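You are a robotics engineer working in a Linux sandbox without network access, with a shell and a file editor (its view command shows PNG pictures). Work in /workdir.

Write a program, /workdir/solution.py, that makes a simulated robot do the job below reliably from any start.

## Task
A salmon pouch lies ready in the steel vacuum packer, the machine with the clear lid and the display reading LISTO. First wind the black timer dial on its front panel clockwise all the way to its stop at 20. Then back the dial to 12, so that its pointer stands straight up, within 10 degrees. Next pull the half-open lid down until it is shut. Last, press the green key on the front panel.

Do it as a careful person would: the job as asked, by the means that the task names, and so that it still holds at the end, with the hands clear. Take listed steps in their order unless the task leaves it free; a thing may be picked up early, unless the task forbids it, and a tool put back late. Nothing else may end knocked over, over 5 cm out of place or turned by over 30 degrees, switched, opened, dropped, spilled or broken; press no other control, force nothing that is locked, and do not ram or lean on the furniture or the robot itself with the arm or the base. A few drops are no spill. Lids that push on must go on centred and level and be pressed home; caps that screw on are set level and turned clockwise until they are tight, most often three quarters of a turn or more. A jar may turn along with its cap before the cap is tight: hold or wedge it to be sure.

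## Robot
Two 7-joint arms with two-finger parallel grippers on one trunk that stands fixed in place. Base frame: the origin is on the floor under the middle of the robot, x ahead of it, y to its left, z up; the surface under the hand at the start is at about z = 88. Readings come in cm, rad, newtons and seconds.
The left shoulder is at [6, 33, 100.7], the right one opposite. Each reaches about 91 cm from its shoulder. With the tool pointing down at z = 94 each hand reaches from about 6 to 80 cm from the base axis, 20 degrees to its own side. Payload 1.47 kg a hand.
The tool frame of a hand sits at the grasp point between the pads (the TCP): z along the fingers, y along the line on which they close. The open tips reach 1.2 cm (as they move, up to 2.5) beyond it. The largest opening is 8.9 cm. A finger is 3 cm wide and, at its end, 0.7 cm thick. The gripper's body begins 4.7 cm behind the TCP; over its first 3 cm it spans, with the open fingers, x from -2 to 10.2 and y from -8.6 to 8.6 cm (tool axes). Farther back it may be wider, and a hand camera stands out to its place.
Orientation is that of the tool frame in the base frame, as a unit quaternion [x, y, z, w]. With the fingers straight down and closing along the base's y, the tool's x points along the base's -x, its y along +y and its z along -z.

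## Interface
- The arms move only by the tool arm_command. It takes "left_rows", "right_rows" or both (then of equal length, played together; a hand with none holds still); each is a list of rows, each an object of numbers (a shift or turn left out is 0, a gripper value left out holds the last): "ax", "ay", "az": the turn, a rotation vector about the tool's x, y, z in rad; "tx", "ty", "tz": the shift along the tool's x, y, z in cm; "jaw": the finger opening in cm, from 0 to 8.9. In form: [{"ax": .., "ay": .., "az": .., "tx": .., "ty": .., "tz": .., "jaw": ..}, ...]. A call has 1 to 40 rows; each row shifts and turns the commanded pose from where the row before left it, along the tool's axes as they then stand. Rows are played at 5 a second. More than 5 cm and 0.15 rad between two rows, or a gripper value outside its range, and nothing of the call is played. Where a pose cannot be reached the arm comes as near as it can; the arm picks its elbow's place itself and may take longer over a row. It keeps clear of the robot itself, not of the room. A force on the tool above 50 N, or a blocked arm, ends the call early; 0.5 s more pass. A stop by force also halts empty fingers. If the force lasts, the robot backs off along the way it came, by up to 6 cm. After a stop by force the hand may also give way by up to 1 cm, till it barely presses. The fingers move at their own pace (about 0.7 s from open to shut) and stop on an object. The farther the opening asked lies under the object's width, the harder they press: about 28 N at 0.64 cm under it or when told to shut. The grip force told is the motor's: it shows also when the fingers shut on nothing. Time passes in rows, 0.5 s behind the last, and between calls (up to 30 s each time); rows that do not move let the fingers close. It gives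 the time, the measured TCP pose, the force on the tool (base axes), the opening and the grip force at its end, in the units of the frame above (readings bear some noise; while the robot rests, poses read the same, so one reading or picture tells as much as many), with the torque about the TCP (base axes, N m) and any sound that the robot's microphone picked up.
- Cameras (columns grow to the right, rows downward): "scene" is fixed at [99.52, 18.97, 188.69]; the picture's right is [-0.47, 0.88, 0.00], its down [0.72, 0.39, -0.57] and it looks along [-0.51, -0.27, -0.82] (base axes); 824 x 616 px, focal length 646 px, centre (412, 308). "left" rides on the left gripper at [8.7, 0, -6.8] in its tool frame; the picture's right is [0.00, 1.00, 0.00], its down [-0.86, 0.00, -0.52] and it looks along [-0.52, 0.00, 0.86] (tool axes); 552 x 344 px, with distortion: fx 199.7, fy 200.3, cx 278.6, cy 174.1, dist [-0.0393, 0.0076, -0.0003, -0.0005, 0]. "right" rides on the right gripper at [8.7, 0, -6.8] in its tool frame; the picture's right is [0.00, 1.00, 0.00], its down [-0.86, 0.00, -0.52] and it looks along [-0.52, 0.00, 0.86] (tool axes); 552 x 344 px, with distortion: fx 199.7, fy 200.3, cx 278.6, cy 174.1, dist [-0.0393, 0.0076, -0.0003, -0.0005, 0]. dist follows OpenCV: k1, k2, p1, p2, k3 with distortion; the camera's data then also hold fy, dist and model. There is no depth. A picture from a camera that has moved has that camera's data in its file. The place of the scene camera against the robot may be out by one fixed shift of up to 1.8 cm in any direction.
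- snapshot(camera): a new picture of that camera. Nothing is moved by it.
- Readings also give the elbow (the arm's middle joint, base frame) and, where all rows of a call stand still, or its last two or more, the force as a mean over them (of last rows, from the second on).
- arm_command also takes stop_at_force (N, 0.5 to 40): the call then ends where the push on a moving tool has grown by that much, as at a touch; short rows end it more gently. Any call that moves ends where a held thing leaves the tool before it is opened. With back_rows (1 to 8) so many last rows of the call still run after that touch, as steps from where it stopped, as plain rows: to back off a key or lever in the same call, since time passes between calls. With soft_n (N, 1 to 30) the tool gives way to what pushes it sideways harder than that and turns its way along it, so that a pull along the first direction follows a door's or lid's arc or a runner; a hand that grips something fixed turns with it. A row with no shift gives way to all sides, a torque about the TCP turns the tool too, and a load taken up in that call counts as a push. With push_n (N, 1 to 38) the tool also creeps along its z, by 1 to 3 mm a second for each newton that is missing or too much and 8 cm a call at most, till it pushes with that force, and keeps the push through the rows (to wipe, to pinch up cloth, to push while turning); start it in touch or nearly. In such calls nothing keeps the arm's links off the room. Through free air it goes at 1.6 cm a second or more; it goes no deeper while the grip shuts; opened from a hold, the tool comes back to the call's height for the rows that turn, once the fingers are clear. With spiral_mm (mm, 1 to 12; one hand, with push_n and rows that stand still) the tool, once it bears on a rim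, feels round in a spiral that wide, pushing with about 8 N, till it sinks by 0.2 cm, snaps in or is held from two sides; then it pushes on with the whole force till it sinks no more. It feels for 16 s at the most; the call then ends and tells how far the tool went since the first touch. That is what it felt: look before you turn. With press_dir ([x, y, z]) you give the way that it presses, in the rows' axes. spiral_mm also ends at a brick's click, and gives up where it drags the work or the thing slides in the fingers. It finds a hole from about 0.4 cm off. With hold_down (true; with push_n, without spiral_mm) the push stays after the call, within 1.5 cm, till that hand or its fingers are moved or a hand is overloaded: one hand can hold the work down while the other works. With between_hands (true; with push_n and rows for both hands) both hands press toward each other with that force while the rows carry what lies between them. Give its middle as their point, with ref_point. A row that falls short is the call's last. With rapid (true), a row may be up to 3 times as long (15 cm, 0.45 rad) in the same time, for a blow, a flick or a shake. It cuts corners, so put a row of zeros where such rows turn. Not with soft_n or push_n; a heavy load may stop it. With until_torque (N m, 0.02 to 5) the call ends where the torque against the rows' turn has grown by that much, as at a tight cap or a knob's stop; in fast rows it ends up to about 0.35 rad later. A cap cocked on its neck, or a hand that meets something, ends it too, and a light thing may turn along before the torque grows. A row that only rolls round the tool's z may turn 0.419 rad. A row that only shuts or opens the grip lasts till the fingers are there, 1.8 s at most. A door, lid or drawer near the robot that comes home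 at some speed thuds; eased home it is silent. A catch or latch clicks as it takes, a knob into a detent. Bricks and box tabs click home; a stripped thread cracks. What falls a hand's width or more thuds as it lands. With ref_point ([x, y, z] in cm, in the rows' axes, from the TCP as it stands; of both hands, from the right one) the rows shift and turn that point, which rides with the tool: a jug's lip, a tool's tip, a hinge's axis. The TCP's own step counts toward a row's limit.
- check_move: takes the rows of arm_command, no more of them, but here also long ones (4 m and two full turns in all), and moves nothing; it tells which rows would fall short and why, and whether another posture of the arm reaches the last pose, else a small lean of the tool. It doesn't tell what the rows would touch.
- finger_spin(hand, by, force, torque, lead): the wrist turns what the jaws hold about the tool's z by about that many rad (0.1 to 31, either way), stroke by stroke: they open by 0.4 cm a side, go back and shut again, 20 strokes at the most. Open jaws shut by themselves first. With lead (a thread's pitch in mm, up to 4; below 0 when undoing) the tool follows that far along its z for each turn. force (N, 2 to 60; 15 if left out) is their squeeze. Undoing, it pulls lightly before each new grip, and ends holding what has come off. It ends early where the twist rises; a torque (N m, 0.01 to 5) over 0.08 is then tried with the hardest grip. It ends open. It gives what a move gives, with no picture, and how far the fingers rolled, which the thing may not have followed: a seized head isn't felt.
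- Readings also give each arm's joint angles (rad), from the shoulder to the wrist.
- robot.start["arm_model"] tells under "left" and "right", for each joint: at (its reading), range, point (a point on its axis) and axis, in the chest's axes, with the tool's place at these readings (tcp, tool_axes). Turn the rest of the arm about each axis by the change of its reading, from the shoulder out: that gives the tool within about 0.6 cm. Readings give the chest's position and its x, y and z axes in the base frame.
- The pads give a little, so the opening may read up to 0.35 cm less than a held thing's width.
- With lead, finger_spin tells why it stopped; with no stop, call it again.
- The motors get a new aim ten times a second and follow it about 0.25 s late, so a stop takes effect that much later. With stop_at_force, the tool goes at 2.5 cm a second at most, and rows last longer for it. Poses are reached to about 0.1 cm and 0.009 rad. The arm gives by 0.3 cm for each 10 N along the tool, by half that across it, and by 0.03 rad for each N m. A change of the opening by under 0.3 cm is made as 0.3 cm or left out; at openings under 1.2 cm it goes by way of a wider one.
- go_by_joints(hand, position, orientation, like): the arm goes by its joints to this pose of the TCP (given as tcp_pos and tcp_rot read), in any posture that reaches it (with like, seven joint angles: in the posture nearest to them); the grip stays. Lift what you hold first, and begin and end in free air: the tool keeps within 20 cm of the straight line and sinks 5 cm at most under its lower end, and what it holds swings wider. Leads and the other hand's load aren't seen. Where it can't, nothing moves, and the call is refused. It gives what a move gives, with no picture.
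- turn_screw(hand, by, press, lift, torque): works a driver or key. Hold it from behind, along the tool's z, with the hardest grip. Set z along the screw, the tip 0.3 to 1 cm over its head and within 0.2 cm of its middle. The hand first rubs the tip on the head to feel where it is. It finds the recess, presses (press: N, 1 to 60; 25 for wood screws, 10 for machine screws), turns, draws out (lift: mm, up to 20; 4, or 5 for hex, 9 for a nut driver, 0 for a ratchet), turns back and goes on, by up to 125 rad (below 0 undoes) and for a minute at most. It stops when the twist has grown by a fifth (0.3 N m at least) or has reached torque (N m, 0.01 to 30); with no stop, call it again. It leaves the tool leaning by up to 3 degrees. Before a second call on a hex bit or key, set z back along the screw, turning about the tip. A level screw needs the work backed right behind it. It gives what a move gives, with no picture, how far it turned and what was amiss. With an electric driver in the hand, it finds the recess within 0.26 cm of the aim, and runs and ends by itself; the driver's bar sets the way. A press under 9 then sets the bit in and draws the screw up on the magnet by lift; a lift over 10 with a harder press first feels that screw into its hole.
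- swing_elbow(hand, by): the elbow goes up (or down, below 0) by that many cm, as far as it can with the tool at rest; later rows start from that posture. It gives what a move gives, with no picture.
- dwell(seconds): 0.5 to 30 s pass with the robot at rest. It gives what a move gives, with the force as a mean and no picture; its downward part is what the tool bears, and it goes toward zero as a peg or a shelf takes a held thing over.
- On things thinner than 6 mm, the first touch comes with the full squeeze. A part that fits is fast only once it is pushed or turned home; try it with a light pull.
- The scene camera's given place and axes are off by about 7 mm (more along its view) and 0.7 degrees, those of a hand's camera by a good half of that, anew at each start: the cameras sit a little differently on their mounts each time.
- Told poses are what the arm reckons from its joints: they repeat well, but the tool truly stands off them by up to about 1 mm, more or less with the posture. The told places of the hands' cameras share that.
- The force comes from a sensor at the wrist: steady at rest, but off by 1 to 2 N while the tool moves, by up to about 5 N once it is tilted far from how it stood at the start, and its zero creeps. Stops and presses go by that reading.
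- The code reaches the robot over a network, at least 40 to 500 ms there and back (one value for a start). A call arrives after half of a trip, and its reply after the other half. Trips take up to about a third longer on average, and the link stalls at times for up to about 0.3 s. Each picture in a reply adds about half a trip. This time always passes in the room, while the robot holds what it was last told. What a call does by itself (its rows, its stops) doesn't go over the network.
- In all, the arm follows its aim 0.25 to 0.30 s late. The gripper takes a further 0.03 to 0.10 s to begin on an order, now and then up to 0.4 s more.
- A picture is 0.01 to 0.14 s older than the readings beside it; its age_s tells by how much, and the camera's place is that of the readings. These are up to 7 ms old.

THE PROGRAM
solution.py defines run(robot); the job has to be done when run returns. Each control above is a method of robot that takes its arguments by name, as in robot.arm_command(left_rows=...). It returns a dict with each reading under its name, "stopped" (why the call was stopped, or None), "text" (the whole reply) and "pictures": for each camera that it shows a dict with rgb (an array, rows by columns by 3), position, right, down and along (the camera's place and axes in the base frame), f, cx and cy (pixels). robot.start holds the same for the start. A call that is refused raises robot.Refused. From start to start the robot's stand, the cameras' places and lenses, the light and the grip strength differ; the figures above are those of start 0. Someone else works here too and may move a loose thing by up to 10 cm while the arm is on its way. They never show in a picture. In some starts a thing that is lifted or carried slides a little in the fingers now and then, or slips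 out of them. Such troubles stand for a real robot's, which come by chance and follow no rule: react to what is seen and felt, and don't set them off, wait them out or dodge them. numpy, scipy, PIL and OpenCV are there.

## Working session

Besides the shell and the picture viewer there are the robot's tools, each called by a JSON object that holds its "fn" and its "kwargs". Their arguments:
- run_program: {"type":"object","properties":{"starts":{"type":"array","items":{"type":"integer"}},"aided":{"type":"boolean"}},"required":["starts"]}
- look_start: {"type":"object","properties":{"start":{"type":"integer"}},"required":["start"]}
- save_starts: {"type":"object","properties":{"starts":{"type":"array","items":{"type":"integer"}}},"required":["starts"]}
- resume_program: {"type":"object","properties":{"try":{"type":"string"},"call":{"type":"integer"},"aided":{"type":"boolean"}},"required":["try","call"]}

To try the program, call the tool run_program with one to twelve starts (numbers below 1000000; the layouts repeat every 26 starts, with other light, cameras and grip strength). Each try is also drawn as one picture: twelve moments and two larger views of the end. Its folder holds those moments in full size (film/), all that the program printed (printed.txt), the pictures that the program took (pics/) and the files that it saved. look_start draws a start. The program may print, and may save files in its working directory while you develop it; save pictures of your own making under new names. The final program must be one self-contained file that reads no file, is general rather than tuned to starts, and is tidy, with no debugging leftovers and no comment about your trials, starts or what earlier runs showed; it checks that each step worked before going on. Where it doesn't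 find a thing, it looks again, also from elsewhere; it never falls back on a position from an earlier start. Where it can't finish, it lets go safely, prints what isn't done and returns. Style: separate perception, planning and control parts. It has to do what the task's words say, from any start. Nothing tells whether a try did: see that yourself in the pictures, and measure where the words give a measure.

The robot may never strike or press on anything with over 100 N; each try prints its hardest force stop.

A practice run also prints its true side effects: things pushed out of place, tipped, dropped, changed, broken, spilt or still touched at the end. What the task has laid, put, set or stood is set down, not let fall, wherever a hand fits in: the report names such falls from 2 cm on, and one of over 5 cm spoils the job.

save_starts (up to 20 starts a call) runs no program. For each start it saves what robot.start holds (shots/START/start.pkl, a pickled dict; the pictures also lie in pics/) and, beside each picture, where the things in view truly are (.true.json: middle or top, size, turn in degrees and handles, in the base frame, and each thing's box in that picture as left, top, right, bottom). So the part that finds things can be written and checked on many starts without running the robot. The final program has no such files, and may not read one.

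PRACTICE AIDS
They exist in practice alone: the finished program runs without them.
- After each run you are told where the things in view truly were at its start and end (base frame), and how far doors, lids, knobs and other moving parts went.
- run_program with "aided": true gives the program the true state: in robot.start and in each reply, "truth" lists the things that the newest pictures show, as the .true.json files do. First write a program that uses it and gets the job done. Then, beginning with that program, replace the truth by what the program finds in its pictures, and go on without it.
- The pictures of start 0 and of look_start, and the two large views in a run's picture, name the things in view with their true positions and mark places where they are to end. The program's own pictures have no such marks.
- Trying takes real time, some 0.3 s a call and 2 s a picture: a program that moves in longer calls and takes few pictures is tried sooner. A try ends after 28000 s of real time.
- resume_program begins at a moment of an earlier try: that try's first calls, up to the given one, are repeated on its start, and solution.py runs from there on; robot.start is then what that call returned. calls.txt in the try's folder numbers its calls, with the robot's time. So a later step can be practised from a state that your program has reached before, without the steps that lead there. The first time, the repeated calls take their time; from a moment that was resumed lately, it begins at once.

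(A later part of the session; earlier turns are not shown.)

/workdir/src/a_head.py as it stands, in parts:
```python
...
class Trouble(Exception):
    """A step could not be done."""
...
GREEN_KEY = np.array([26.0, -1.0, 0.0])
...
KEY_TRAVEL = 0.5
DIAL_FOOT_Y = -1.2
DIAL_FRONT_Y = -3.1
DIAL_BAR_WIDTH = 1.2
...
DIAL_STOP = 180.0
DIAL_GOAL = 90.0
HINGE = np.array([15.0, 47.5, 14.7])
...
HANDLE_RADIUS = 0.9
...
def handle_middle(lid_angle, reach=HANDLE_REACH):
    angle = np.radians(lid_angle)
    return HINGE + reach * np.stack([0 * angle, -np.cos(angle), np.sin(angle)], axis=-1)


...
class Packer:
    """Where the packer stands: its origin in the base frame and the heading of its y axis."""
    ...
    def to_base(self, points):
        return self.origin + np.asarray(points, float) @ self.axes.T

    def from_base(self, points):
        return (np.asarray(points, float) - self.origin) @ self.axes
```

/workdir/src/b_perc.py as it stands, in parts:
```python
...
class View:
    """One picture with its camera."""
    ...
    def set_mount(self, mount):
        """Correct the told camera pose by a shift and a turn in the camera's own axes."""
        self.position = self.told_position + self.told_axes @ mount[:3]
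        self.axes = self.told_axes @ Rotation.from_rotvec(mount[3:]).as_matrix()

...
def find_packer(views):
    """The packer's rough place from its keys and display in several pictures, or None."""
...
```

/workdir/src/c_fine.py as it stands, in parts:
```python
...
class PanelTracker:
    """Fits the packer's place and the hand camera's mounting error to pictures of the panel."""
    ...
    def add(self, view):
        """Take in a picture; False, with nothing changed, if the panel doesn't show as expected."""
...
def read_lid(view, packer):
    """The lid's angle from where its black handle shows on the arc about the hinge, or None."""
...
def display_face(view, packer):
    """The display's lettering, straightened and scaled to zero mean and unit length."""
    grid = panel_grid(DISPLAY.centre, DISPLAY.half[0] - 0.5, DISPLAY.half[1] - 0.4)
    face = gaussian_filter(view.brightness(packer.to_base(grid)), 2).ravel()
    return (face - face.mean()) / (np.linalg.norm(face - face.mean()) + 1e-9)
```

View /workdir/pics/m0.png

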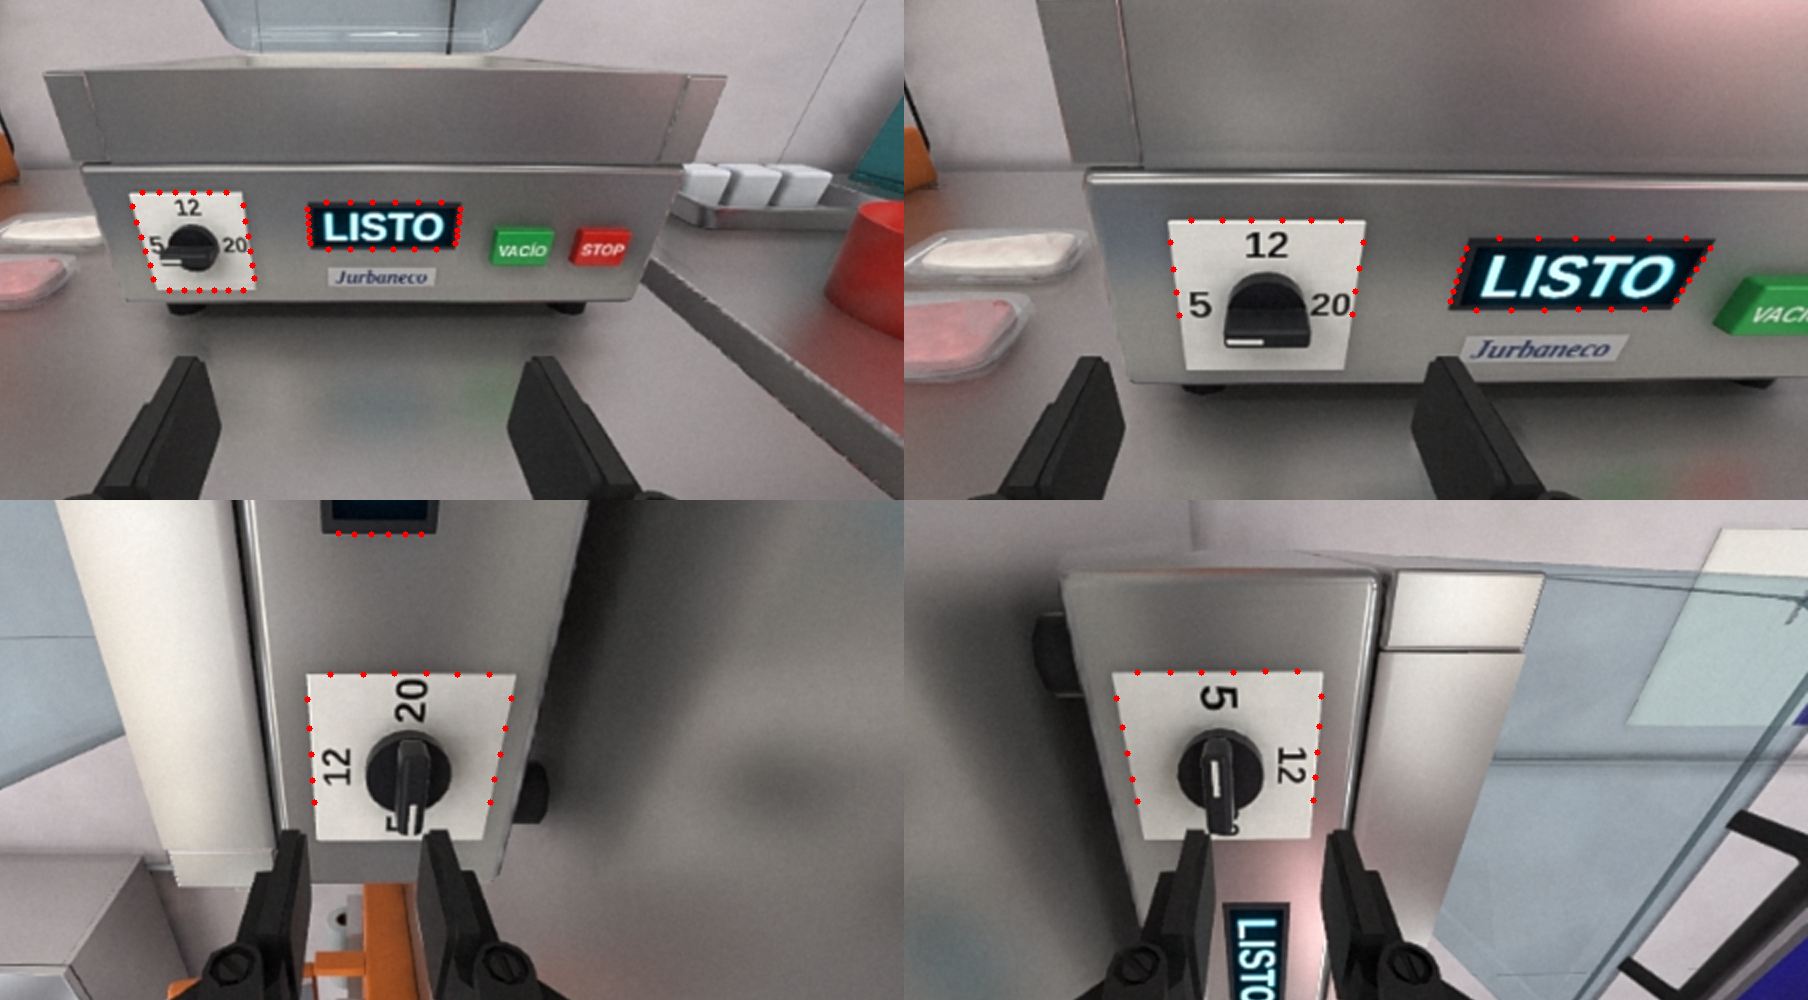

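```bash
cd /workdir; cat > src/d_plan.py <<'E'
# ---------------------------------------------------------------------------------------------
# Planning
# ---------------------------------------------------------------------------------------------

TIP_LENGTH = 2.45           # of nearly shut fingers, beyond the TCP
JAW_WIDE = 8.9
JAW_FOR_DIAL = 3.0
JAW_FOR_HANDLE = 5.0
HANDLE_GRIP_PITCH = 20.0    # the hand points up against the lid's plane, which lengthens its reach
LEVEL_HAND_POSTURE = [2.4, -1.0, -1.9, 2.5, -0.35, -1.0, -0.75]     # elbow out, wrist free to roll


@dataclass(frozen=True)
class Pose:
    """A pose of the TCP in the base frame; the columns of `axes` are the tool's x, y and z."""
    position: np.ndarray
    axes: np.ndarray

    def ahead(self, distance):
        return Pose(self.position + distance * self.axes[:, 2], self.axes)

    def gap_to(self, other):
        turn = Rotation.from_matrix(self.axes.T @ other.axes).magnitude()
        return np.linalg.norm(other.position - self.position), np.degrees(turn)


def facing(packer, point, pitch=0.0, roll=0.0):
    """Fingers toward the panel and camera on top, then pitched up and rolled clockwise."""
    level = packer.axes @ np.array([[0.0, 1.0, 0.0], [0.0, 0.0, 1.0], [1.0, 0.0, 0.0]])
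    turn = Rotation.from_euler("YZ", [pitch, roll], degrees=True).as_matrix()
    return Pose(packer.to_base(point), level @ turn)


def overview_pose(packer, sideways=0.0, higher=0.0):
    return facing(packer, [HINGE[0] + sideways, -24.0, 8.0 + higher])


def dial_pose(packer, dial_angle, tips_y):
    """On the dial's axis, with the jaws across its bar and the camera on the pointer's side."""
    return facing(packer, [0.0, tips_y - TIP_LENGTH, 0.0], roll=dial_angle - 90.0)


def dial_angle_in_hand(packer, pose):
    right, _, up = pose.axes[:, 0] @ packer.axes
    return 90.0 + np.degrees(np.arctan2(right, up))


def lid_view_poses(packer):
    return [facing(packer, [HINGE[0], -22.0, height], pitch)
            for height, pitch in ((32.0, 5.0), (12.0, 5.0), (42.0, 20.0))]


def handle_pose(packer, lid_angle):
    return facing(packer, handle_middle(lid_angle), HANDLE_GRIP_PITCH - lid_angle, -90.0).ahead(-0.6)


def lid_angle_in_hand(packer, pose):
    _, inward, up = packer.from_base(pose.ahead(0.6).position) - HINGE
    return np.degrees(np.arctan2(up, -inward))


def key_pose(packer, gap):
    return facing(packer, GREEN_KEY).ahead(-TIP_LENGTH - gap)


def rows_between(start, goal, step=3.0, turn=7.0):
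    """Rows along the straight way from one pose to another, each at most `step` and `turn`."""
    distance, angle = start.gap_to(goal)
    count = int(max(1, np.ceil(distance / step), np.ceil(angle / turn)))
    twist = Rotation.from_matrix(start.axes.T @ goal.axes).as_rotvec() / count
    shift = (goal.position - start.position) / count
    rows, axes = [], start.axes
    for _ in range(count):
        rows.append(dict(zip(("tx", "ty", "tz", "ax", "ay", "az"), map(float, [*shift @ axes, *twist]))))
        axes = axes @ Rotation.from_rotvec(twist).as_matrix()
    return rows


def roll_rows(angle, turn):
    count = int(max(1, np.ceil(abs(angle) / turn)))
    return [{"az": float(np.radians(angle) / count)} for _ in range(count)]


E
cat > src/e_ctrl.py <<'E'
# ---------------------------------------------------------------------------------------------
# Control
# ---------------------------------------------------------------------------------------------

ARM_GIVE = np.array([0.015, 0.015, 0.03])       # cm per N, along the tool's axes
MOST_ROWS = 40


class Hand:
    """The left hand: its moves, its senses and its camera."""

    def __init__(self, robot):
        self.robot = robot
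        self.reading = robot.start
        self.zero()

    @property
    def pose(self):
        return Pose(np.array(self.reading["left_tcp_pos"], float),
                    Rotation.from_quat(self.reading["left_tcp_rot"]).as_matrix())

    @property
    def width(self):
        return self.reading["left_grip_width"]

    @property
    def force(self):
        return np.array(self.reading["left_force"], float) - self.force_zero

    @property
    def twist(self):
        """The torque on the tool about its own z."""
        return (np.array(self.reading["left_ft_torque"], float) - self.torque_zero) @ self.pose.axes[:, 2]

    @property
    def stopped(self):
        return bool(self.reading.get("stopped"))

    @property
    def clicked(self):
        return "click" in str(self.reading.get("heard"))

    def zero(self):
        self.force_zero = np.array(self.reading["left_force"], float)
        self.torque_zero = np.array(self.reading["left_ft_torque"], float)

    def look(self):
        return View(self.robot.snapshot(camera="left")["pictures"]["left"], on_hand=True)

    def play(self, rows, **options):
        for first in range(0, len(rows), MOST_ROWS):
            self.reading = self.robot.arm_command(left_rows=rows[first:first + MOST_ROWS], **options)
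            if self.stopped:
                break

    def rest(self):
        self.play([{"tz": 0.0}] * 2)

    def set_jaw(self, opening):
        self.play([{"jaw": opening}])

    def move(self, goal, jaw=None, within=0.5):
        """Go straight through free air to a pose, and make sure of being there."""
        for _ in range(3):
            rows = rows_between(self.pose, goal)
            if jaw is not None:
                rows[0]["jaw"] = jaw
            self.play(rows)
            if self.stopped:
                raise Trouble(f"the arm was stopped on its way ({self.reading['stopped']})")
            distance, angle = self.pose.gap_to(goal)
            if distance <= within and angle <= 2.0:
                return
        raise Trouble("a pose is out of the arm's reach")

    def swing(self, goal):
        """Go to a pose well clear of the room, ending in the posture that suits a level hand."""
        try:
            self.reading = self.robot.go_by_joints(
                hand="left", position=goal.position.tolist(), like=LEVEL_HAND_POSTURE,
                orientation=Rotation.from_matrix(goal.axes).as_quat().tolist())
        except self.robot.Refused:
            self.move(goal, within=2.0)

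    def creep(self, goal, force, step):
        """Go slowly toward a pose; True if something was met on the way."""
        self.play(rows_between(self.pose, goal, step), stop_at_force=force)
        return self.stopped

    def yielding(self, rows, axes=(1.0, 1.0, 1.0)):
        """The rows with a shift added that takes off the force now felt along the given tool axes."""
        shift = np.clip(0.7 * ARM_GIVE * axes * (self.force @ self.pose.axes), -0.5, 0.5)
        first = dict(rows[0])
        for name, amount in zip(("tx", "ty", "tz"), shift):
            first[name] = first.get(name, 0.0) + float(amount)
        return [first] + rows[1:]

    def grip(self, thickness):
        """Shut the jaws and centre them on what they hold; True if that is as thick as expected."""
        self.set_jaw(0.0)
        for _ in range(3):
            if np.linalg.norm(self.force) > 4.0:
                self.play(self.yielding([{}, {"tz": 0.0}]))
        return self.holds(thickness)

    def holds(self, thickness):
        return -0.5 < self.width - thickness < 0.35

    def withdraw(self, distance, jaw=None):
        """Open if asked to, then draw straight back."""
        if jaw is not None:
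            self.set_jaw(jaw)
        self.move(self.pose.ahead(-distance), within=1.5)


E
cat > src/f_job.py <<'E'
# ---------------------------------------------------------------------------------------------
# The job
# ---------------------------------------------------------------------------------------------

ATTEMPTS = 3
DIAL_VIEW_Y = -10.5
DIAL_TOLERANCE = 5.0
STOP_TORQUE = 0.3
SHUT_ANGLE = 0.8


class Job:
    def __init__(self, robot):
        self.robot = robot
        self.hand = Hand(robot)
        self.tracker = None
        self.jaw_to_let_go = None       # set while the hand is at the dial or the handle

    @property
    def packer(self):
        return self.tracker.packer

    def look(self):
        """A new picture from the hand, which also refines the packer's place."""
        view = self.hand.look()
        self.tracker.add(view)
        view.set_mount(self.tracker.mount)
        return view

    def let_go(self, distance=9.0):
        self.hand.withdraw(distance, self.jaw_to_let_go)
        self.jaw_to_let_go = None

    # Finding the packer

    def search(self):
        """The packer's rough place, from the first pictures or else by looking round."""
        views = [View(picture, name != "scene") for name, picture in self.robot.start["pictures"].items()]
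        packer = find_packer(views)
        for pose in search_poses(self.hand.pose):
            if packer is not None:
                break
            self.hand.swing(pose)
            scene = View(self.robot.snapshot(camera="scene")["pictures"]["scene"], on_hand=False)
            views = [view for view in views if view.on_hand] + [scene, self.hand.look()]
            packer = find_packer(views)
        if packer is None:
            raise Trouble("the packer's panel is nowhere to be seen")
        return packer, views

    def survey(self):
        packer, views = self.search()
        for sideways, higher in ((0.0, 0.0), (-6.0, -2.0), (4.0, 4.0)):
            self.hand.swing(overview_pose(packer, sideways, higher))
            views.append(self.hand.look())
            packer = find_packer(views) or packer
            self.tracker = PanelTracker(packer)
            if self.tracker.add(views[-1]):
                break
        else:
            raise Trouble("the dial and the display can't be made out")
        # Pictures at different rolls tell the camera's mounting error from the dial's place.
        for dial_angle in (90.0, 170.0, 90.0):
            self.hand.move(dial_pose(self.packer, dial_angle, DIAL_VIEW_Y), JAW_FOR_DIAL)
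            self.look()

    # The dial

    def look_at_dial(self, expected):
        for angle, tips_y in ((expected, DIAL_VIEW_Y), (90.0, DIAL_VIEW_Y + 2), (45.0, DIAL_VIEW_Y - 2)):
            self.hand.move(dial_pose(self.packer, angle, tips_y), JAW_FOR_DIAL)
            found = read_dial(self.look(), self.packer)
            if found is not None:
                return float(np.clip(found, 0.0, DIAL_STOP))
        raise Trouble("the dial's pointer can't be made out")

    def grip_dial(self):
        angle = self.look_at_dial(self.look_at_dial(90.0))
        self.hand.move(dial_pose(self.packer, angle, DIAL_FRONT_Y - 1.2), within=0.15)
        self.hand.zero()
        self.jaw_to_let_go = JAW_FOR_DIAL
        if self.hand.creep(dial_pose(self.packer, angle, DIAL_FOOT_Y - 0.4), force=4.0, step=0.25):
            if self.packer.from_base(self.hand.pose.position)[1] + TIP_LENGTH < DIAL_FRONT_Y + 0.8:
                return False
            self.hand.play([{"tz": -0.3}])
        return self.hand.grip(DIAL_BAR_WIDTH)

    def dial_in_hand(self):
        return dial_angle_in_hand(self.packer, self.hand.pose)

    def turn_dial(self, goal):
        """Roll the held dial to an angle, in short runs between which the hand centres itself."""
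        for _ in range(10):
            rest = goal - self.dial_in_hand()
            if abs(rest) < 1.0 or not self.hand.holds(DIAL_BAR_WIDTH):
                break
            self.hand.play(self.hand.yielding(roll_rows(np.clip(rest, -32.0, 32.0), 6.5)), until_torque=0.8)
        return abs(goal - self.dial_in_hand()) < 2.0 and self.hand.holds(DIAL_BAR_WIDTH)

    def feel_dial_stop(self):
        """Roll on slowly till the dial resists for good."""
        for _ in range(4):
            rest = DIAL_STOP + 6.0 - self.dial_in_hand()
            if rest < 1.0:
                break
            self.hand.play(roll_rows(rest, 0.7), until_torque=STOP_TORQUE)
            if -self.hand.twist > 0.7 * STOP_TORQUE and self.dial_in_hand() > DIAL_STOP - 1.5:
                return self.hand.holds(DIAL_BAR_WIDTH)
        return False

    def wind_dial(self):
        for _ in range(ATTEMPTS):
            if self.grip_dial() and self.turn_dial(DIAL_STOP - 6.0) and self.feel_dial_stop():
                return f"stop felt at {self.dial_in_hand():.0f} degrees"
            self.let_go()
        raise Trouble("its stop wasn't felt")

    def set_dial(self):
        for attempt in range(ATTEMPTS):
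            if attempt == 0 or self.grip_dial():
                self.turn_dial(DIAL_GOAL)
            self.let_go()
            lean = self.look_at_dial(DIAL_GOAL) - DIAL_GOAL
            if abs(lean) <= DIAL_TOLERANCE:
                return f"the pointer leans by {lean:.1f} degrees"
        raise Trouble("the pointer doesn't stand upright")

    # The lid

    def look_at_lid(self, poses):
        for pose in poses:
            self.hand.move(pose, within=2.0)
            angle = read_lid(self.look(), self.packer)
            if angle is not None:
                return angle
        raise Trouble("the lid's handle can't be made out")

    def grip_handle(self, angle):
        self.hand.move(handle_pose(self.packer, angle).ahead(-9.0), JAW_FOR_HANDLE)
        closer = read_lid(self.look(), self.packer)
        angle = angle if closer is None else closer
        self.hand.move(handle_pose(self.packer, angle).ahead(-4.5), within=0.3)
        self.hand.zero()
        self.jaw_to_let_go = JAW_FOR_HANDLE
        if self.hand.creep(handle_pose(self.packer, angle), force=5.0, step=0.5):
            return False
        return self.hand.grip(2 * HANDLE_RADIUS)

    def pull_lid(self):
        """Lead the held handle down its arc, then ease the lid onto its seat."""
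        angle = lid_angle_in_hand(self.packer, self.hand.pose)
        while angle > 1.5:
            lower = max(angle - 6.0, 1.5)
            rows = rows_between(handle_pose(self.packer, angle), handle_pose(self.packer, lower), step=1.0)
            self.hand.play(self.hand.yielding(rows, axes=(1.0, 0.0, 0.7)))
            if self.hand.stopped or not self.hand.holds(2 * HANDLE_RADIUS):
                return False
            angle = lower
        for _ in range(3):
            down = Pose(self.hand.pose.position - [0.0, 0.0, 2.5], self.hand.pose.axes)
            met = self.hand.creep(down, force=8.0, step=0.12)
            if met and lid_angle_in_hand(self.packer, self.hand.pose) < 0.4:
                return True
        return False

    def shut_lid(self):
        angle = self.look_at_lid(lid_view_poses(self.packer))
        for _ in range(ATTEMPTS):
            seated = self.grip_handle(angle) and self.pull_lid()
            self.let_go()
            self.hand.move(overview_pose(self.packer), JAW_WIDE, within=2.0)
            angle = self.look_at_lid([overview_pose(self.packer)] + lid_view_poses(self.packer))
            if seated and angle < SHUT_ANGLE:
                return f"it stands at {angle:.1f} degrees"
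        raise Trouble("it doesn't stay shut")

    # The key

    def press_key(self):
        self.hand.swing(overview_pose(self.packer))
        idle_face = display_face(self.look(), self.packer)
        for force in (8.0, 18.0, 36.0):
            self.hand.move(key_pose(self.packer, 7.0), jaw=0.0)
            self.look()
            self.hand.move(key_pose(self.packer, 1.2), within=0.3)
            depth = KEY_TRAVEL + 0.6 + ARM_GIVE[2] * force
            rows = rows_between(self.hand.pose, key_pose(self.packer, -depth), step=0.12)
            self.hand.play(rows + [{"tz": -1.0}] * 3, stop_at_force=force, back_rows=3)
            clicked = self.hand.clicked
            self.hand.withdraw(4.0)
            self.hand.move(overview_pose(self.packer), JAW_WIDE, within=2.0)
            likeness = idle_face @ display_face(self.look(), self.packer)
            if likeness < 0.75:
                return f"the display has changed {likeness:.2f} {clicked}"
        raise Trouble("the display still reads as before")

    def retire(self):
        try:
            self.let_go()
        except (Trouble, self.robot.Refused) as trouble:
            print(f"The hand could not draw back: {trouble}")


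def run(robot):
    job = Job(robot)
    steps = [("find the packer", job.survey),
             ("wind the dial to its stop", job.wind_dial),
             ("back the dial to 12", job.set_dial),
             ("shut the lid", job.shut_lid),
             ("press the green key", job.press_key)]
    for index, (name, step) in enumerate(steps):
        try:
            finding = step()
        except (Trouble, robot.Refused) as trouble:
            print(f"Could not {name}: {trouble}")
            job.retire()
            print("Not done: " + "; ".join(name for name, _ in steps[index:]))
            return
        print(f"Done: {name} ({finding})")
E
cat >> src/d_plan.py <<'E'
def search_poses(start):
    """Poses near the start from which the hand's camera looks round the room."""
    poses = []
    for heading, sideways in ((-30.0, 0.0), (-70.0, -8.0), (10.0, 0.0), (-40.0, 8.0)):
        poses.append(facing(Packer(start.position + [0.0, sideways, 0.0], heading), np.zeros(3), pitch=-15.0))
    return poses


E
cat > src/z_debug.py <<'E'


# ---- development harness
np.set_printoptions(precision=2,suppress=True,linewidth=250)
_run=run
class _Spy:
    def __init__(s,robot):
        s._r=robot;s.start=robot.start;s.Refused=robot.Refused;s.T={};s._truth(robot.start);s.pk=None
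        if 'vacuum time dial' in s.T: s.pk=Packer(np.array(s.T['vacuum time dial']['pivot']),-45.)
    def _truth(s,x): s.T.update({t['name']:t for t in x.get('truth',[]) or []})
    def __getattr__(s,name):
        f=getattr(s._r,name)
        def g(**k):
            import inspect
            who='/'.join(fr.function for fr in inspect.stack(0)[1:5][::-1] if fr.function not in('run','play'))
            try: x=f(**k)
            except s.Refused as e:
                print('REFUSED',name,e);raise
            s._truth(x)
            now=[s.T[k]['now'] for k in ('vacuum time dial','vacuum packer lid','vacuum start key') if k in s.T]
            if name=='snapshot': print('   snap',who,now);return x
            if 'left_tcp_pos' not in x: print(name,x['text']);return x
            pk=s.pk or (_JOB[0].tracker.packer if _JOB and _JOB[0].tracker else Packer(np.zeros(3),90.))
            Q=Rotation.from_quat(x['left_tcp_rot']).as_matrix();L=facing(pk,np.zeros(3)).axes
            extra=[l for l in x['text'].split('\n') if not l.startswith(('left_','right_','chest','time_s','left joints','right joints'))]
            print(f"{x['time_s']:.1f} {who} n={len(k.get('left_rows',[]))} p",pk.from_base(x['left_tcp_pos']),'e',Rotation.from_matrix(L.T@Q).as_euler('XYZ',degrees=True).round(1),'F',(np.array(x['left_force'])@pk.axes).round(1),'T',np.array(x['left_ft_torque'])@pk.axes,'w',x['left_grip_width'],'q',np.array(x['left_joint angles']).round(1),*extra)
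            return x
        return g
_JOB=[];_SPY=[]
_init=Job.__init__
def _i(self,robot): _init(self,robot);_JOB[:]=[self]
Job.__init__=_i
_add=PanelTracker.add
def _a(self,view):
    ok=_add(self,view);pk=_SPY[0].pk
    print('   fit',ok,len(self.records[-1][1]) if self.records else 0,pk.from_base(self.packer.origin) if pk else self.packer.origin,round(self.packer.heading+45,2),self.mount[:3],np.degrees(self.mount[3:]))
    if USE_TRUTH: self.packer=pk;self.mount=np.zeros(6);return True
    return ok
PanelTracker.add=_a
def _wrap(fn,name):
    def g(*a):
        x=fn(*a);print('   ',name,x)
        return _SPY[0].T[name]['now'] if USE_TRUTH else x
    return g
read_dial=_wrap(read_dial,'vacuum time dial');read_lid=_wrap(read_lid,'vacuum packer lid')
def run(robot):
    _SPY[:]=[_Spy(robot)];_run(_SPY[0])
E
cat > build.sh <<'E'
#!/bin/bash
# usage: build.sh final | debug | truth [extra file]
cd /workdir
cat src/a_head.py src/b_perc.py src/c_fine.py src/d_plan.py src/e_ctrl.py src/f_job.py > solution.py
if [ "$1" != final ]; then cat src/z_debug.py >> solution.py; [ "$1" = truth ] && echo USE_TRUTH=True >> solution.py || echo USE_TRUTH=False >> solution.py; fi
[ -n "$2" ] && cat $2 >> solution.py
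python3 -c "import solution"
E
chmod +x build.sh; ./build.sh truth
```

```text
(no output)
```

{"fn": "run_program", "kwargs": {"starts": [8], "aided": true}}

```text
start 8: the program ran to its end; ended at 107 s after 58 calls; force stops 0; side effects: none; picture: runs/005_start8/film.png
truly, at the start (base frame, cm): vacuum time dial middle [82.2, 2.6, 96.5], turned to 0.0 degrees (shut 0.0, open 180.0); vacuum packer lid middle [91.3, -27.6, 123.0], turned to 25.0 degrees (shut 0.0, open 60.0); vacuum start key middle [64.5, -16.4, 96.5], slid to -0.0 (shut 0.0, open 0.5); ice bowl middle [34.4, -48.5, 92.5], turned 45.0 degrees; vacuum stop key middle [59.9, -21.0, 96.5], slid to -0.0 (shut 0.0, open 0.5)
truly, at the end (base frame, cm): vacuum time dial middle [82.2, 2.6, 96.5], turned to 90.1 degrees (shut 0.0, open 180.0); vacuum packer lid middle [89.1, -25.5, 113.0], turned to -0.0 degrees (shut 0.0, open 60.0); vacuum start key middle [64.5, -16.4, 96.5], slid to -0.0 (shut 0.0, open 0.5); vacuum stop key middle [59.9, -21.0, 96.5], slid to -0.0 (shut 0.0, open 0.5); packing counter first drawer middle [74.0, 3.7, 75.3], slid to 0.0 (shut 0.0, open 34.0); ice bowl middle [34.4, -48.5, 92.5], turned 45.0 degrees
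truly, parts that move: vacuum time dial turns from 0 (shut) to 180 (open) degrees: 0 at the start, 0 to 180 on the way, 90.1 at the end; vacuum packer lid turns from 0 (shut) to 60 (open) degrees: 25 at the start, -0 to 25.1 on the way, -0 at the end; vacuum start key slides from 0 (shut) to 5 (open) mm: -0 at the start, -0 to -0 on the way, -0 at the end; vacuum stop key slides from 0 (shut) to 5 (open) mm: -0 at the start, -0 to -0 on the way, -0 at the end; packing counter first drawer slides from 0 (shut) to 340 (open) mm: 0 at the start, 0 to 0 on the way, 0 at the end
  1.4] T [-0.05  0.04  0.07] w 1.57 q [ 2.9 -1.2 -2.1  1.6 -0.6 -0.9  1.1] stopped in row 21 (left hand): the force on the tool changed by as much as was asked; the commanded pose now lies on the row's line, as far along as the tool got
84.2 let_go/withdraw/set_jaw n=1 p [15.03 -4.52 14.46] e [  0.1  18.5 -90. ] F [-0.9 -1.1  0.5] T [-0.11  0.05 -0.16] w 5.04 q [ 2.9 -1.2 -2.1  1.6 -0.6 -0.9  1.1]
85.7 let_go/withdraw/move n=3 p [ 15.08 -13.12  11.56] e [ -0.   18.5 -90.1] F [-1.2 -0.8  0.7] T [-0.14  0.06 -0.2 ] w 5.04 q [ 2.7 -1.1 -2.1  2.  -0.6 -1.1  1.1]
89.3 shut_lid/move n=14 p [ 14.96 -23.96   8.  ] e [ 0.  -0.  -0.1] F [-0.4 -1.3  0.3] T [-0.04  0.   -0.09] w 8.88 q [ 2.6 -0.5 -2.3  2.5 -0.6 -1.1 -0.1]
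90.3 shut_lid/look_at_lid/move n=1 p [ 14.94 -23.96   8.01] e [ 0.1  0.  -0.3] F [-0.8 -0.9  0.1] T [-0.02  0.01 -0.14] w 8.88 q [ 2.6 -0.5 -2.3  2.5 -0.6 -1.1 -0.1]
   snap shut_lid/look_at_lid/look/look [90.1, -0.0, -0.0]
   fit True 48 [0.12 0.37 0.07] -0.68 [-0.02 -0.46 -0.14] [-0.46  0.67  0.13]
    vacuum packer lid -0.2747226675521606
Done: shut the lid (it stands at -0.0 degrees)
92.2 press_key/swing n=0 p [ 15.01 -24.02   8.  ] e [ 0.  -0.  -0.1] F [-0.8 -1.   0.1] T [-0.01  0.   -0.15] w 8.88 q [ 2.5 -0.5 -2.2  2.5 -0.6 -1.1 -0.1]
   snap press_key/look/look [90.1, -0.0, -0.0]
   fit True 48 [0.15 0.32 0.07] -0.69 [-0.06 -0.48 -0.14] [-0.56  0.71  0.16]
95.2 press_key/move n=7 p [ 25.99 -10.42  -0.03] e [-0.1  0.1 -0.1] F [-0.7 -1.  -0.1] T [ 0.    0.   -0.15] w 0.0 q [ 3.  -1.1 -2.1  2.1 -0.2 -1.1 -0.8]
   snap press_key/look/look [90.1, -0.0, -0.0]
   fit False 48 [0. 0. 0.] 0.0 [0. 0. 0.] [0. 0. 0.]
97.7 press_key/move n=2 p [26.   -4.66  0.02] e [-0.2  0.1  0.3] F [-0.6 -0.7  0.1] T [-0.02  0.01 -0.12] w 0.0 q [ 3.1 -1.2 -2.   1.9 -0.2 -1.  -0.9]
103.2 press_key n=25 p [25.97 -6.03  0.06] e [0.2 0.1 0.3] F [-0.7 -1.   0.1] T [-0.01  0.   -0.13] w 0.0 q [ 3.  -1.3 -1.9  1.9 -0.2 -1.  -1.1] a touch in row 18; it went on from row 23 heard: click
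104.6 press_key/withdraw/move n=2 p [ 26.04 -10.03   0.06] e [0.2 0.1 0.3] F [-0.6 -0.6  0.2] T [-0.04  0.01 -0.12] w 0.0 q [ 2.9 -1.3 -1.9  2.1 -0.2 -1.1 -1.1]
106.8 press_key/move n=7 p [ 14.99 -24.01   8.02] e [ 0.1 -0.  -0.2] F [-0.8 -1.6  0.1] T [-0.01 -0.01 -0.16] w 8.88 q [ 2.2 -1.1 -1.7  2.6 -0.3 -0.8 -0.9]
   snap press_key/look/look [90.1, -0.0, -0.0]
   fit True 48 [0.17 0.29 0.07] -0.7 [-0.09 -0.5  -0.14] [-0.65  0.74  0.18]
Done: press the green key (the display has changed 0.48 True)
```

```bash
cd /workdir; sed -e 's/  */ /g' runs/005_start8/printed.txt | cut -c1-260 | head -64
```

```text
4.4 survey/swing n=0 p [ 15.54 -22.87 7.15] e [ 0.6 -0.1 0.1] F [-0.4 -0.8 0.1] T [-0.01 -0.01 -0.08] w 8.88 q [ 2.2 -1.3 -1.6 2.6 -0. -0.9 -1.3]
 snap survey/look [0.0, 25.0, -0.0]
 fit True 42 [-0.06 -0.33 -0.12] -1.27 [-0. -0. -0.] [-0.57 -0.15 0.26]
7.2 survey/move n=7 p [ -0.08 -12.96 -0.03] e [ 0.1 0.3 -0.1] F [-0.2 -0.9 0. ] T [-0.01 -0.01 -0.06] w 3.05 q [ 2.3 -1.6 -1.7 1.9 -0.3 -0.4 -1.4]
 snap survey/look/look [0.0, 25.0, -0.0]
 fit True 48 [ 0.27 0.28 -0.27] -0.79 [ 0.06 -0.07 0.05] [-0.31 0.67 0.17]
10.8 survey/move n=12 p [ 0.08 -12.93 0.06] e [ 0.1 -0. 80. ] F [-0.3 -0.6 0.5] T [-0.08 -0.01 -0.07] w 3.05 q [ 2.4 -1.4 -1.9 1.8 -0.9 -0.5 -2. ]
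 snap survey/look/look [0.0, 25.0, -0.0]
 fit True 33 [0.1 0.28 0.12] -0.96 [-0.22 -0.42 -0.15] [-0.38 0.92 0.2 ]
14.5 survey/move n=12 p [ -0.06 -12.92 0. ] e [-0.2 0. -0. ] F [-0.6 -0.7 0. ] T [ 0.01 0.01 -0.09] w 3.05 q [ 2.3 -1.6 -1.7 1.9 -0.3 -0.3 -1.3]
 snap survey/look/look [0.0, 25.0, -0.0]
 fit True 48 [0.08 0.4 0.08] -0.87 [-0.14 -0.42 -0.09] [-0.32 0.82 0.18]
Done: find the packer (None)
16.1 grip_dial/look_at_dial/move n=1 p [ 0.04 -12.95 0.01] e [0.1 0.1 0. ] F [-0.6 -1. 0. ] T [-0.01 -0.01 -0.11] w 3.05 q [ 2.3 -1.6 -1.7 1.9 -0.3 -0.4 -1.3]
 snap grip_dial/look_at_dial/look/look [0.0, 25.0, -0.0]
 fit True 48 [0.07 0.42 0.06] -0.83 [-0.1 -0.4 -0.09] [-0.28 0.78 0.18]
 vacuum time dial 11.188405317212215
20.0 grip_dial/look_at_dial/move n=13 p [ 0.03 -12.97 0. ] e [ 0. -0. -90.4] F [-0.6 -0.8 0.1] T [-0.02 -0.01 -0.11] w 3.05 q [ 2.3 -1.8 -1.4 1.9 0.4 -0.4 -0.6]
 snap grip_dial/look_at_dial/look/look [0.0, 25.0, -0.0]
 fit True 24 [0.11 0.42 0.07] -0.75 [-0.02 -0.43 -0.13] [-0.33 0.7 0.15]
 vacuum time dial 0.004035704210379558
22.8 wind_dial/grip_dial/move n=3 p [-0.04 -6.82 -0.02] e [ -0.2 -0.2 -89.8] F [-0.5 -1.1 0.1] T [ 0. 0. -0.1] w 3.05 q [ 2.5 -1.7 -1.4 1.7 0.4 -0.3 -0.5]
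26.8 wind_dial/grip_dial/creep n=12 p [-0.01 -4. -0.01] e [ -0.3 -0.1 -89.8] F [-0.6 -1.1 0.1] T [-0.01 -0.01 -0.12] w 3.05 q [ 2.6 -1.7 -1.4 1.5 0.4 -0.3 -0.5]
28.1 grip_dial/grip/set_jaw n=1 p [-0.04 -4.01 -0.03] e [ -0.2 0.4 -89.7] F [-1.7 -0.7 0.2] T [ 0.01 -0.02 -0.62] w 1.09 q [ 2.6 -1.7 -1.4 1.5 0.3 -0.3 -0.5]
30.6 wind_dial/turn_dial n=5 p [-0.03 -4.02 0.02] e [ -0.2 0.2 -57.7] F [-1.1 -0.7 2.6] T [-0.23 -0.02 -0.53] w 1.09 q [ 2.6 -1.7 -1.5 1.6 0.1 -0.3 -0.8]
32.7 wind_dial/turn_dial n=5 p [ 0.01 -4.01 0.04] e [ -0. 0.2 -25.9] F [-0.6 -1.6 4.5] T [0.34 0.03 0. ] w 1.09 q [ 2.6 -1.7 -1.6 1.6 -0.2 -0.3 -1. ]
34.5 wind_dial/turn_dial n=5 p [ 0.04 -4.02 0.04] e [-0.1 0.4 6. ] F [-0.4 -1.2 3.9] T [ 0.24 0.01 -0.11] w 1.09 q [ 2.6 -1.7 -1.7 1.5 -0.5 -0.3 -1.3] heard: click
36.3 wind_dial/turn_dial n=5 p [ 0.05 -4.02 0.04] e [-0.2 0.4 38.2] F [ 0.6 -0.8 2.8] T [-0.32 -0.02 0.17] w 1.09 q [ 2.7 -1.6 -1.7 1.5 -0.7 -0.3 -1.5]
38.1 wind_dial/turn_dial n=5 p [ 0.07 -4.02 0.02] e [-0.2 0.2 70. ] F [ 1.4 -1. 1.4] T [ 0. 0. -0.12] w 1.09 q [ 2.7 -1.6 -1.8 1.4 -1. -0.3 -1.8]
39.5 wind_dial/turn_dial n=3 p [ 0.07 -4.02 0. ] e [-0.4 0.1 84. ] F [ 2.8 -4. 0.9] T [-0.04 0.04 0.13] w 1.09 q [ 2.7 -1.6 -1.8 1.4 -1. -0.3 -2. ]
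42.5 wind_dial/feel_dial_stop n=18 p [ 0.07 -4.02 0. ] e [-0. 0.1 90. ] F [ 1.1 -0.8 0.6] T [ 0.05 -0.21 -0.1 ] w 1.12 q [ 2.7 -1.6 -1.8 1.4 -1. -0.3 -2. ] heard: click stopped in row 12 (left hand): the torque grew by the amount asked; the commanded pose is n
43.8 wind_dial/feel_dial_stop n=9 p [ 0.07 -4.02 0. ] e [-0. -0. 90.1] F [ 0.4 -1.4 0.1] T [-0.02 -0.15 0.1 ] w 1.09 q [ 2.7 -1.6 -1.9 1.4 -1. -0.3 -2. ] stopped in row 3 (left hand): the torque grew by the amount asked; the commanded pose is now the measured 
45.1 wind_dial/feel_dial_stop n=9 p [ 0.07 -4.02 0.01] e [-0.1 -0.1 90. ] F [-0.4 -0.9 0.3] T [-0.04 -0.03 -0.17] w 1.09 q [ 2.7 -1.6 -1.9 1.4 -1. -0.3 -2. ] stopped in row 3 (left hand): the torque grew by the amount asked; the commanded pose is now the measu
46.4 wind_dial/feel_dial_stop n=9 p [ 0.07 -4.02 0.01] e [-0.1 -0.2 90.1] F [-0.5 -1.8 0.2] T [-0.09 -0.28 0.19] w 1.09 q [ 2.7 -1.6 -1.9 1.4 -1. -0.3 -2. ] stopped in row 3 (left hand): the torque grew by the amount asked; the commanded pose is now the measur
Done: wind the dial to its stop (stop felt at 180 degrees)
48.2 set_dial/turn_dial n=5 p [ 0.06 -4.02 0.04] e [-0.2 -0.1 58.1] F [-0.2 0.1 0.9] T [ 0.16 -0. -0.38] w 1.09 q [ 2.7 -1.6 -1.8 1.5 -0.8 -0.3 -1.8]
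50.0 set_dial/turn_dial n=5 p [ 0.03 -4.02 0.06] e [-0.3 -0. 25.9] F [-0.8 0.1 1.1] T [ 0.25 0.01 -0.26] w 1.09 q [ 2.6 -1.6 -1.7 1.5 -0.5 -0.3 -1.5]
51.6 set_dial/turn_dial n=4 p [ 0.01 -4.02 0.07] e [-0.2 -0.1 0.2] F [-2.1 -0.6 0.1] T [ 0.46 0.02 -0.09] w 1.09 q [ 2.6 -1.7 -1.6 1.6 -0.3 -0.3 -1.3] heard: click
53.6 let_go/withdraw/set_jaw n=1 p [ 0.1 -3.99 0.14] e [-0.1 0. -0. ] F [-0.6 -0.8 0.1] T [-0.02 -0.01 -0.12] w 3.0 q [ 2.6 -1.7 -1.6 1.6 -0.3 -0.3 -1.3]
55.2 let_go/withdraw/move n=3 p [ 0.08 -13. 0.11] e [ 0. -0.1 0. ] F [-0.4 -1. 0.2] T [-0.04 0.01 -0.1 ] w 3.0 q [ 2.3 -1.6 -1.7 1.9 -0.4 -0.4 -1.3]
56.2 set_dial/look_at_dial/move n=1 p [ -0.04 -12.97 0.05] e [-0.1 0. -0. ] F [-0.5 -0.9 0. ] T [-0.01 0.01 -0.1 ] w 3.0 q [ 2.3 -1.6 -1.7 1.9 -0.4 -0.4 -1.3]
 snap set_dial/look_at_dial/look/look [90.1, 25.0, -0.0]
 fit True 48 [0.1 0.43 0.06] -0.73 [-0.01 -0.43 -0.13] [-0.32 0.68 0.14]
 vacuum time dial 88.1423088790723
Done: back the dial to 12 (the pointer leans by 0.1 degrees)
60.3 shut_lid/look_at_lid/move n=13 p [ 15.1 -21.98 31.99] e [0.2 4.8 0.2] F [-0.8 -1.1 0.2] T [-0.05 0.01 -0.15] w 3.0 q [ 1.9 -0.8 -1.1 2.3 0.2 -0.5 -0.9]
 snap shut_lid/look_at_lid/look/look [90.1, 25.0, -0.0]
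 fit False 48 [0. 0. 0.] 0.0 [0. 0. 0.] [0. 0. 0.]
 vacuum packer lid 24.869791975817314
64.1 shut_lid/grip_handle/move n=13 p [15.05 -8.75 37.34] e [ -0.4 -4.8 -90. ] F [-1.1 -1.1 0.4] T [-0.06 -0.01 -0.17] w 5.01 q [ 2.8 -0.3 -2. 1.5 1. 0. 0.3]
 snap shut_lid/grip_handle/look/look [90.1, 25.0, -0.0]
 fit False 48 [0. 0. 0.] 0.0 [0. 0. 0.] [0. 0. 0.]
 vacuum packer lid 24.66780205175622
65.9 shut_lid/grip_handle/move n=2 p [15.03 -4.17 36.78] e [ 0.1 -5.3 -89.9] F [-0.6 -0.7 -0.2] T [ 0.04 -0. -0.11] w 5.01 q [ 3.1 -0.4 -2.3 1.4 0.6 0. 0.7]
68.5 shut_lid/grip_handle/creep n=9 p [15.01 0.19 36.67] e [ 0.1 -4.9 -90.2] F [-0.6 -1.1 0.4] T [-0.02 -0.01 -0.12] w 5.01 q [ 3.1 -0.8 -2.1 1.1 -0.7 0.1 1.7]
69.9 grip_handle/grip/set_jaw n=1 p [14.96 0.21 36.54] e [ -0. -5. -90.] F [-1.3 1.1 0.3] T [-0.04 -0.01 0.15] w 1.57 q [ 3.1 -0.8 -2.1 1.1 -0.7 0.1 1.6]
72.0 shut_lid/pull_lid n=6 p [14.96 -1.79 31.55] e [ 0.3 1.3 -90. ] F [-0.8 -0.6 0.8] T [0.22 0.15 0.08] w 1.57 q [ 3. -0.6 -2.3 1.4 -0.7 -0.3 1.8]
74.0 shut_lid/pull_lid n=6 p [14.96 -3.28 26.4 ] e [ 0.5 7.2 -90. ] F [-2.5 -1.6 2.4] T [0.22 0.22 0.05] w 1.57 q [ 3.1 -0.6 -2.4 1.6 -0.5 -0.6 1.6]
76.0 shut_lid/pull_lid n=6 p [14.96 -4.23 21.07] e [ 0.4 13.2 -89.9] F [-3.3 -0.6 2.7] T [-0.04 0.24 0.09] w 1.57 q [ 3. -0.8 -2.3 1.6 -0.5 -0.8 1.4]
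78.0 shut_lid/pull_lid n=6 p [14.92 -4.6 16.15] e [ 0.3 18.8 -90. ] F [-2.8 -1. 3.7] T [0.13 0.25 0.26] w 1.57 q [ 3. -1.1 -2.2 1.6 -0.6 -0.9 1.2]
83.0 shut_lid/pull_lid/creep n=21 p [14.93 -4.62 14.47] e [ 0.5 19.2 -90. ] F [-2. 0. 1.4] T [-0.05 0.04 0.07] w 1.57 q [ 2.9 -1.2 -2.1 1.6 -0.6 -0.9 1.1] stopped in row 21 (left hand): the force on the tool changed by as much as was asked; the commanded pose 
84.2 let_go/withdraw/set_jaw n=1 p [15.03 -4.52 14.46] e [ 0.1 18.5 -90. ] F [-0.9 -1.1 0.5] T [-0.11 0.05 -0.16] w 5.04 q [ 2.9 -1.2 -2.1 1.6 -0.6 -0.9 1.1]
85.7 let_go/withdraw/move n=3 p [ 15.08 -13.12 11.56] e [ -0. 18.5 -90.1] F [-1.2 -0.8 0.7] T [-0.14 0.06 -0.2 ] w 5.04 q [ 2.7 -1.1 -2.1 2. -0.6 -1.1 1.1]
89.3 shut_lid/move n=14 p [ 14.96 -23.96 8. ] e [ 0. -0. -0.1] F [-0.4 -1.3 0.3] T [-0.04 0. -0.09] w 8.88 q [ 2.6 -0.5 -2.3 2.5 -0.6 -1.1 -0.1]
```

```bash
cd /workdir; python3 - <<'E'
import re
def sub(f,a,b):
    s=open(f).read(); assert s.count(a)==1,(f,a,s.count(a)); open(f,'w').write(s.replace(a,b))
sub('src/d_plan.py','[2.4, -1.0, -1.9, 2.5, -0.35, -1.0, -0.75]','[-0.75, 1.0, 1.25, 2.5, -0.35, -1.0, -0.75]')
sub('src/f_job.py','''        for _ in range(4):
            rest = DIAL_STOP + 6.0 - self.dial_in_hand()
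            if rest < 1.0:
                break
            self.hand.play(roll_rows(rest, 0.7), until_torque=STOP_TORQUE)
            if -self.hand.twist > 0.7 * STOP_TORQUE and self.dial_in_hand() > DIAL_STOP - 1.5:
                return self.hand.holds(DIAL_BAR_WIDTH)
        return False
''','''        stalled_at = None
        for torque in (0.3, 0.45, 0.6, 0.75):
            self.hand.play(roll_rows(DIAL_STOP + 8.0 - self.dial_in_hand(), 0.7), until_torque=torque)
            angle = self.dial_in_hand()
            if not self.hand.stopped:
                break
            if stalled_at is not None and angle < stalled_at + 1.0 and angle > DIAL_STOP - 3.0:
                return self.hand.holds(DIAL_BAR_WIDTH)
            stalled_at = angle
        return False
''')
sub('src/f_job.py','STOP_TORQUE = 0.3\n','')
sub('src/f_job.py','''        for dial_angle in (90.0, 170.0, 90.0):
            self.hand.move(dial_pose(self.packer, dial_angle, DIAL_VIEW_Y), JAW_FOR_DIAL)
            self.look()
''','''        self.hand.move(dial_pose(self.packer, 170.0, DIAL_VIEW_Y), JAW_FOR_DIAL)
        self.look()
''')
sub('src/f_job.py','[0.0, 0.0, 2.5]','[0.0, 0.0, 3.2]')
sub('src/f_job.py','''            rows = rows_between(self.hand.pose, key_pose(self.packer, -depth), step=0.12)
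            self.hand.play(rows + [{"tz": -1.0}] * 3, stop_at_force=force, back_rows=3)
''','''            self.hand.creep(key_pose(self.packer, -depth), force, step=0.12)
''')
sub('src/e_ctrl.py','''        for _ in range(3):
            rows = rows_between(self.pose, goal)
            if jaw is not None:
                rows[0]["jaw"] = jaw
            self.play(rows)
            if self.stopped:
                raise Trouble(f"the arm was stopped on its way ({self.reading['stopped']})")
            distance, angle = self.pose.gap_to(goal)
            if distance <= within and angle <= 2.0:
                return
        raise Trouble("a pose is out of the arm's reach")
''','''        def arrived():
            distance, angle = self.pose.gap_to(goal)
            return distance <= within and angle <= 2.0 and (jaw is None or abs(self.width - jaw) < 0.4)

        for _ in range(3):
            if arrived():
                return
            rows = rows_between(self.pose, goal)
            if jaw is not None:
                rows[0]["jaw"] = jaw
            self.play(rows)
            if self.stopped:
                raise Trouble(f"the arm was stopped on its way ({self.reading['stopped']})")
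        if not arrived():
            raise Trouble("a pose is out of the arm's reach")
''')
E
./build.sh truth
```

```text
(no output)
```

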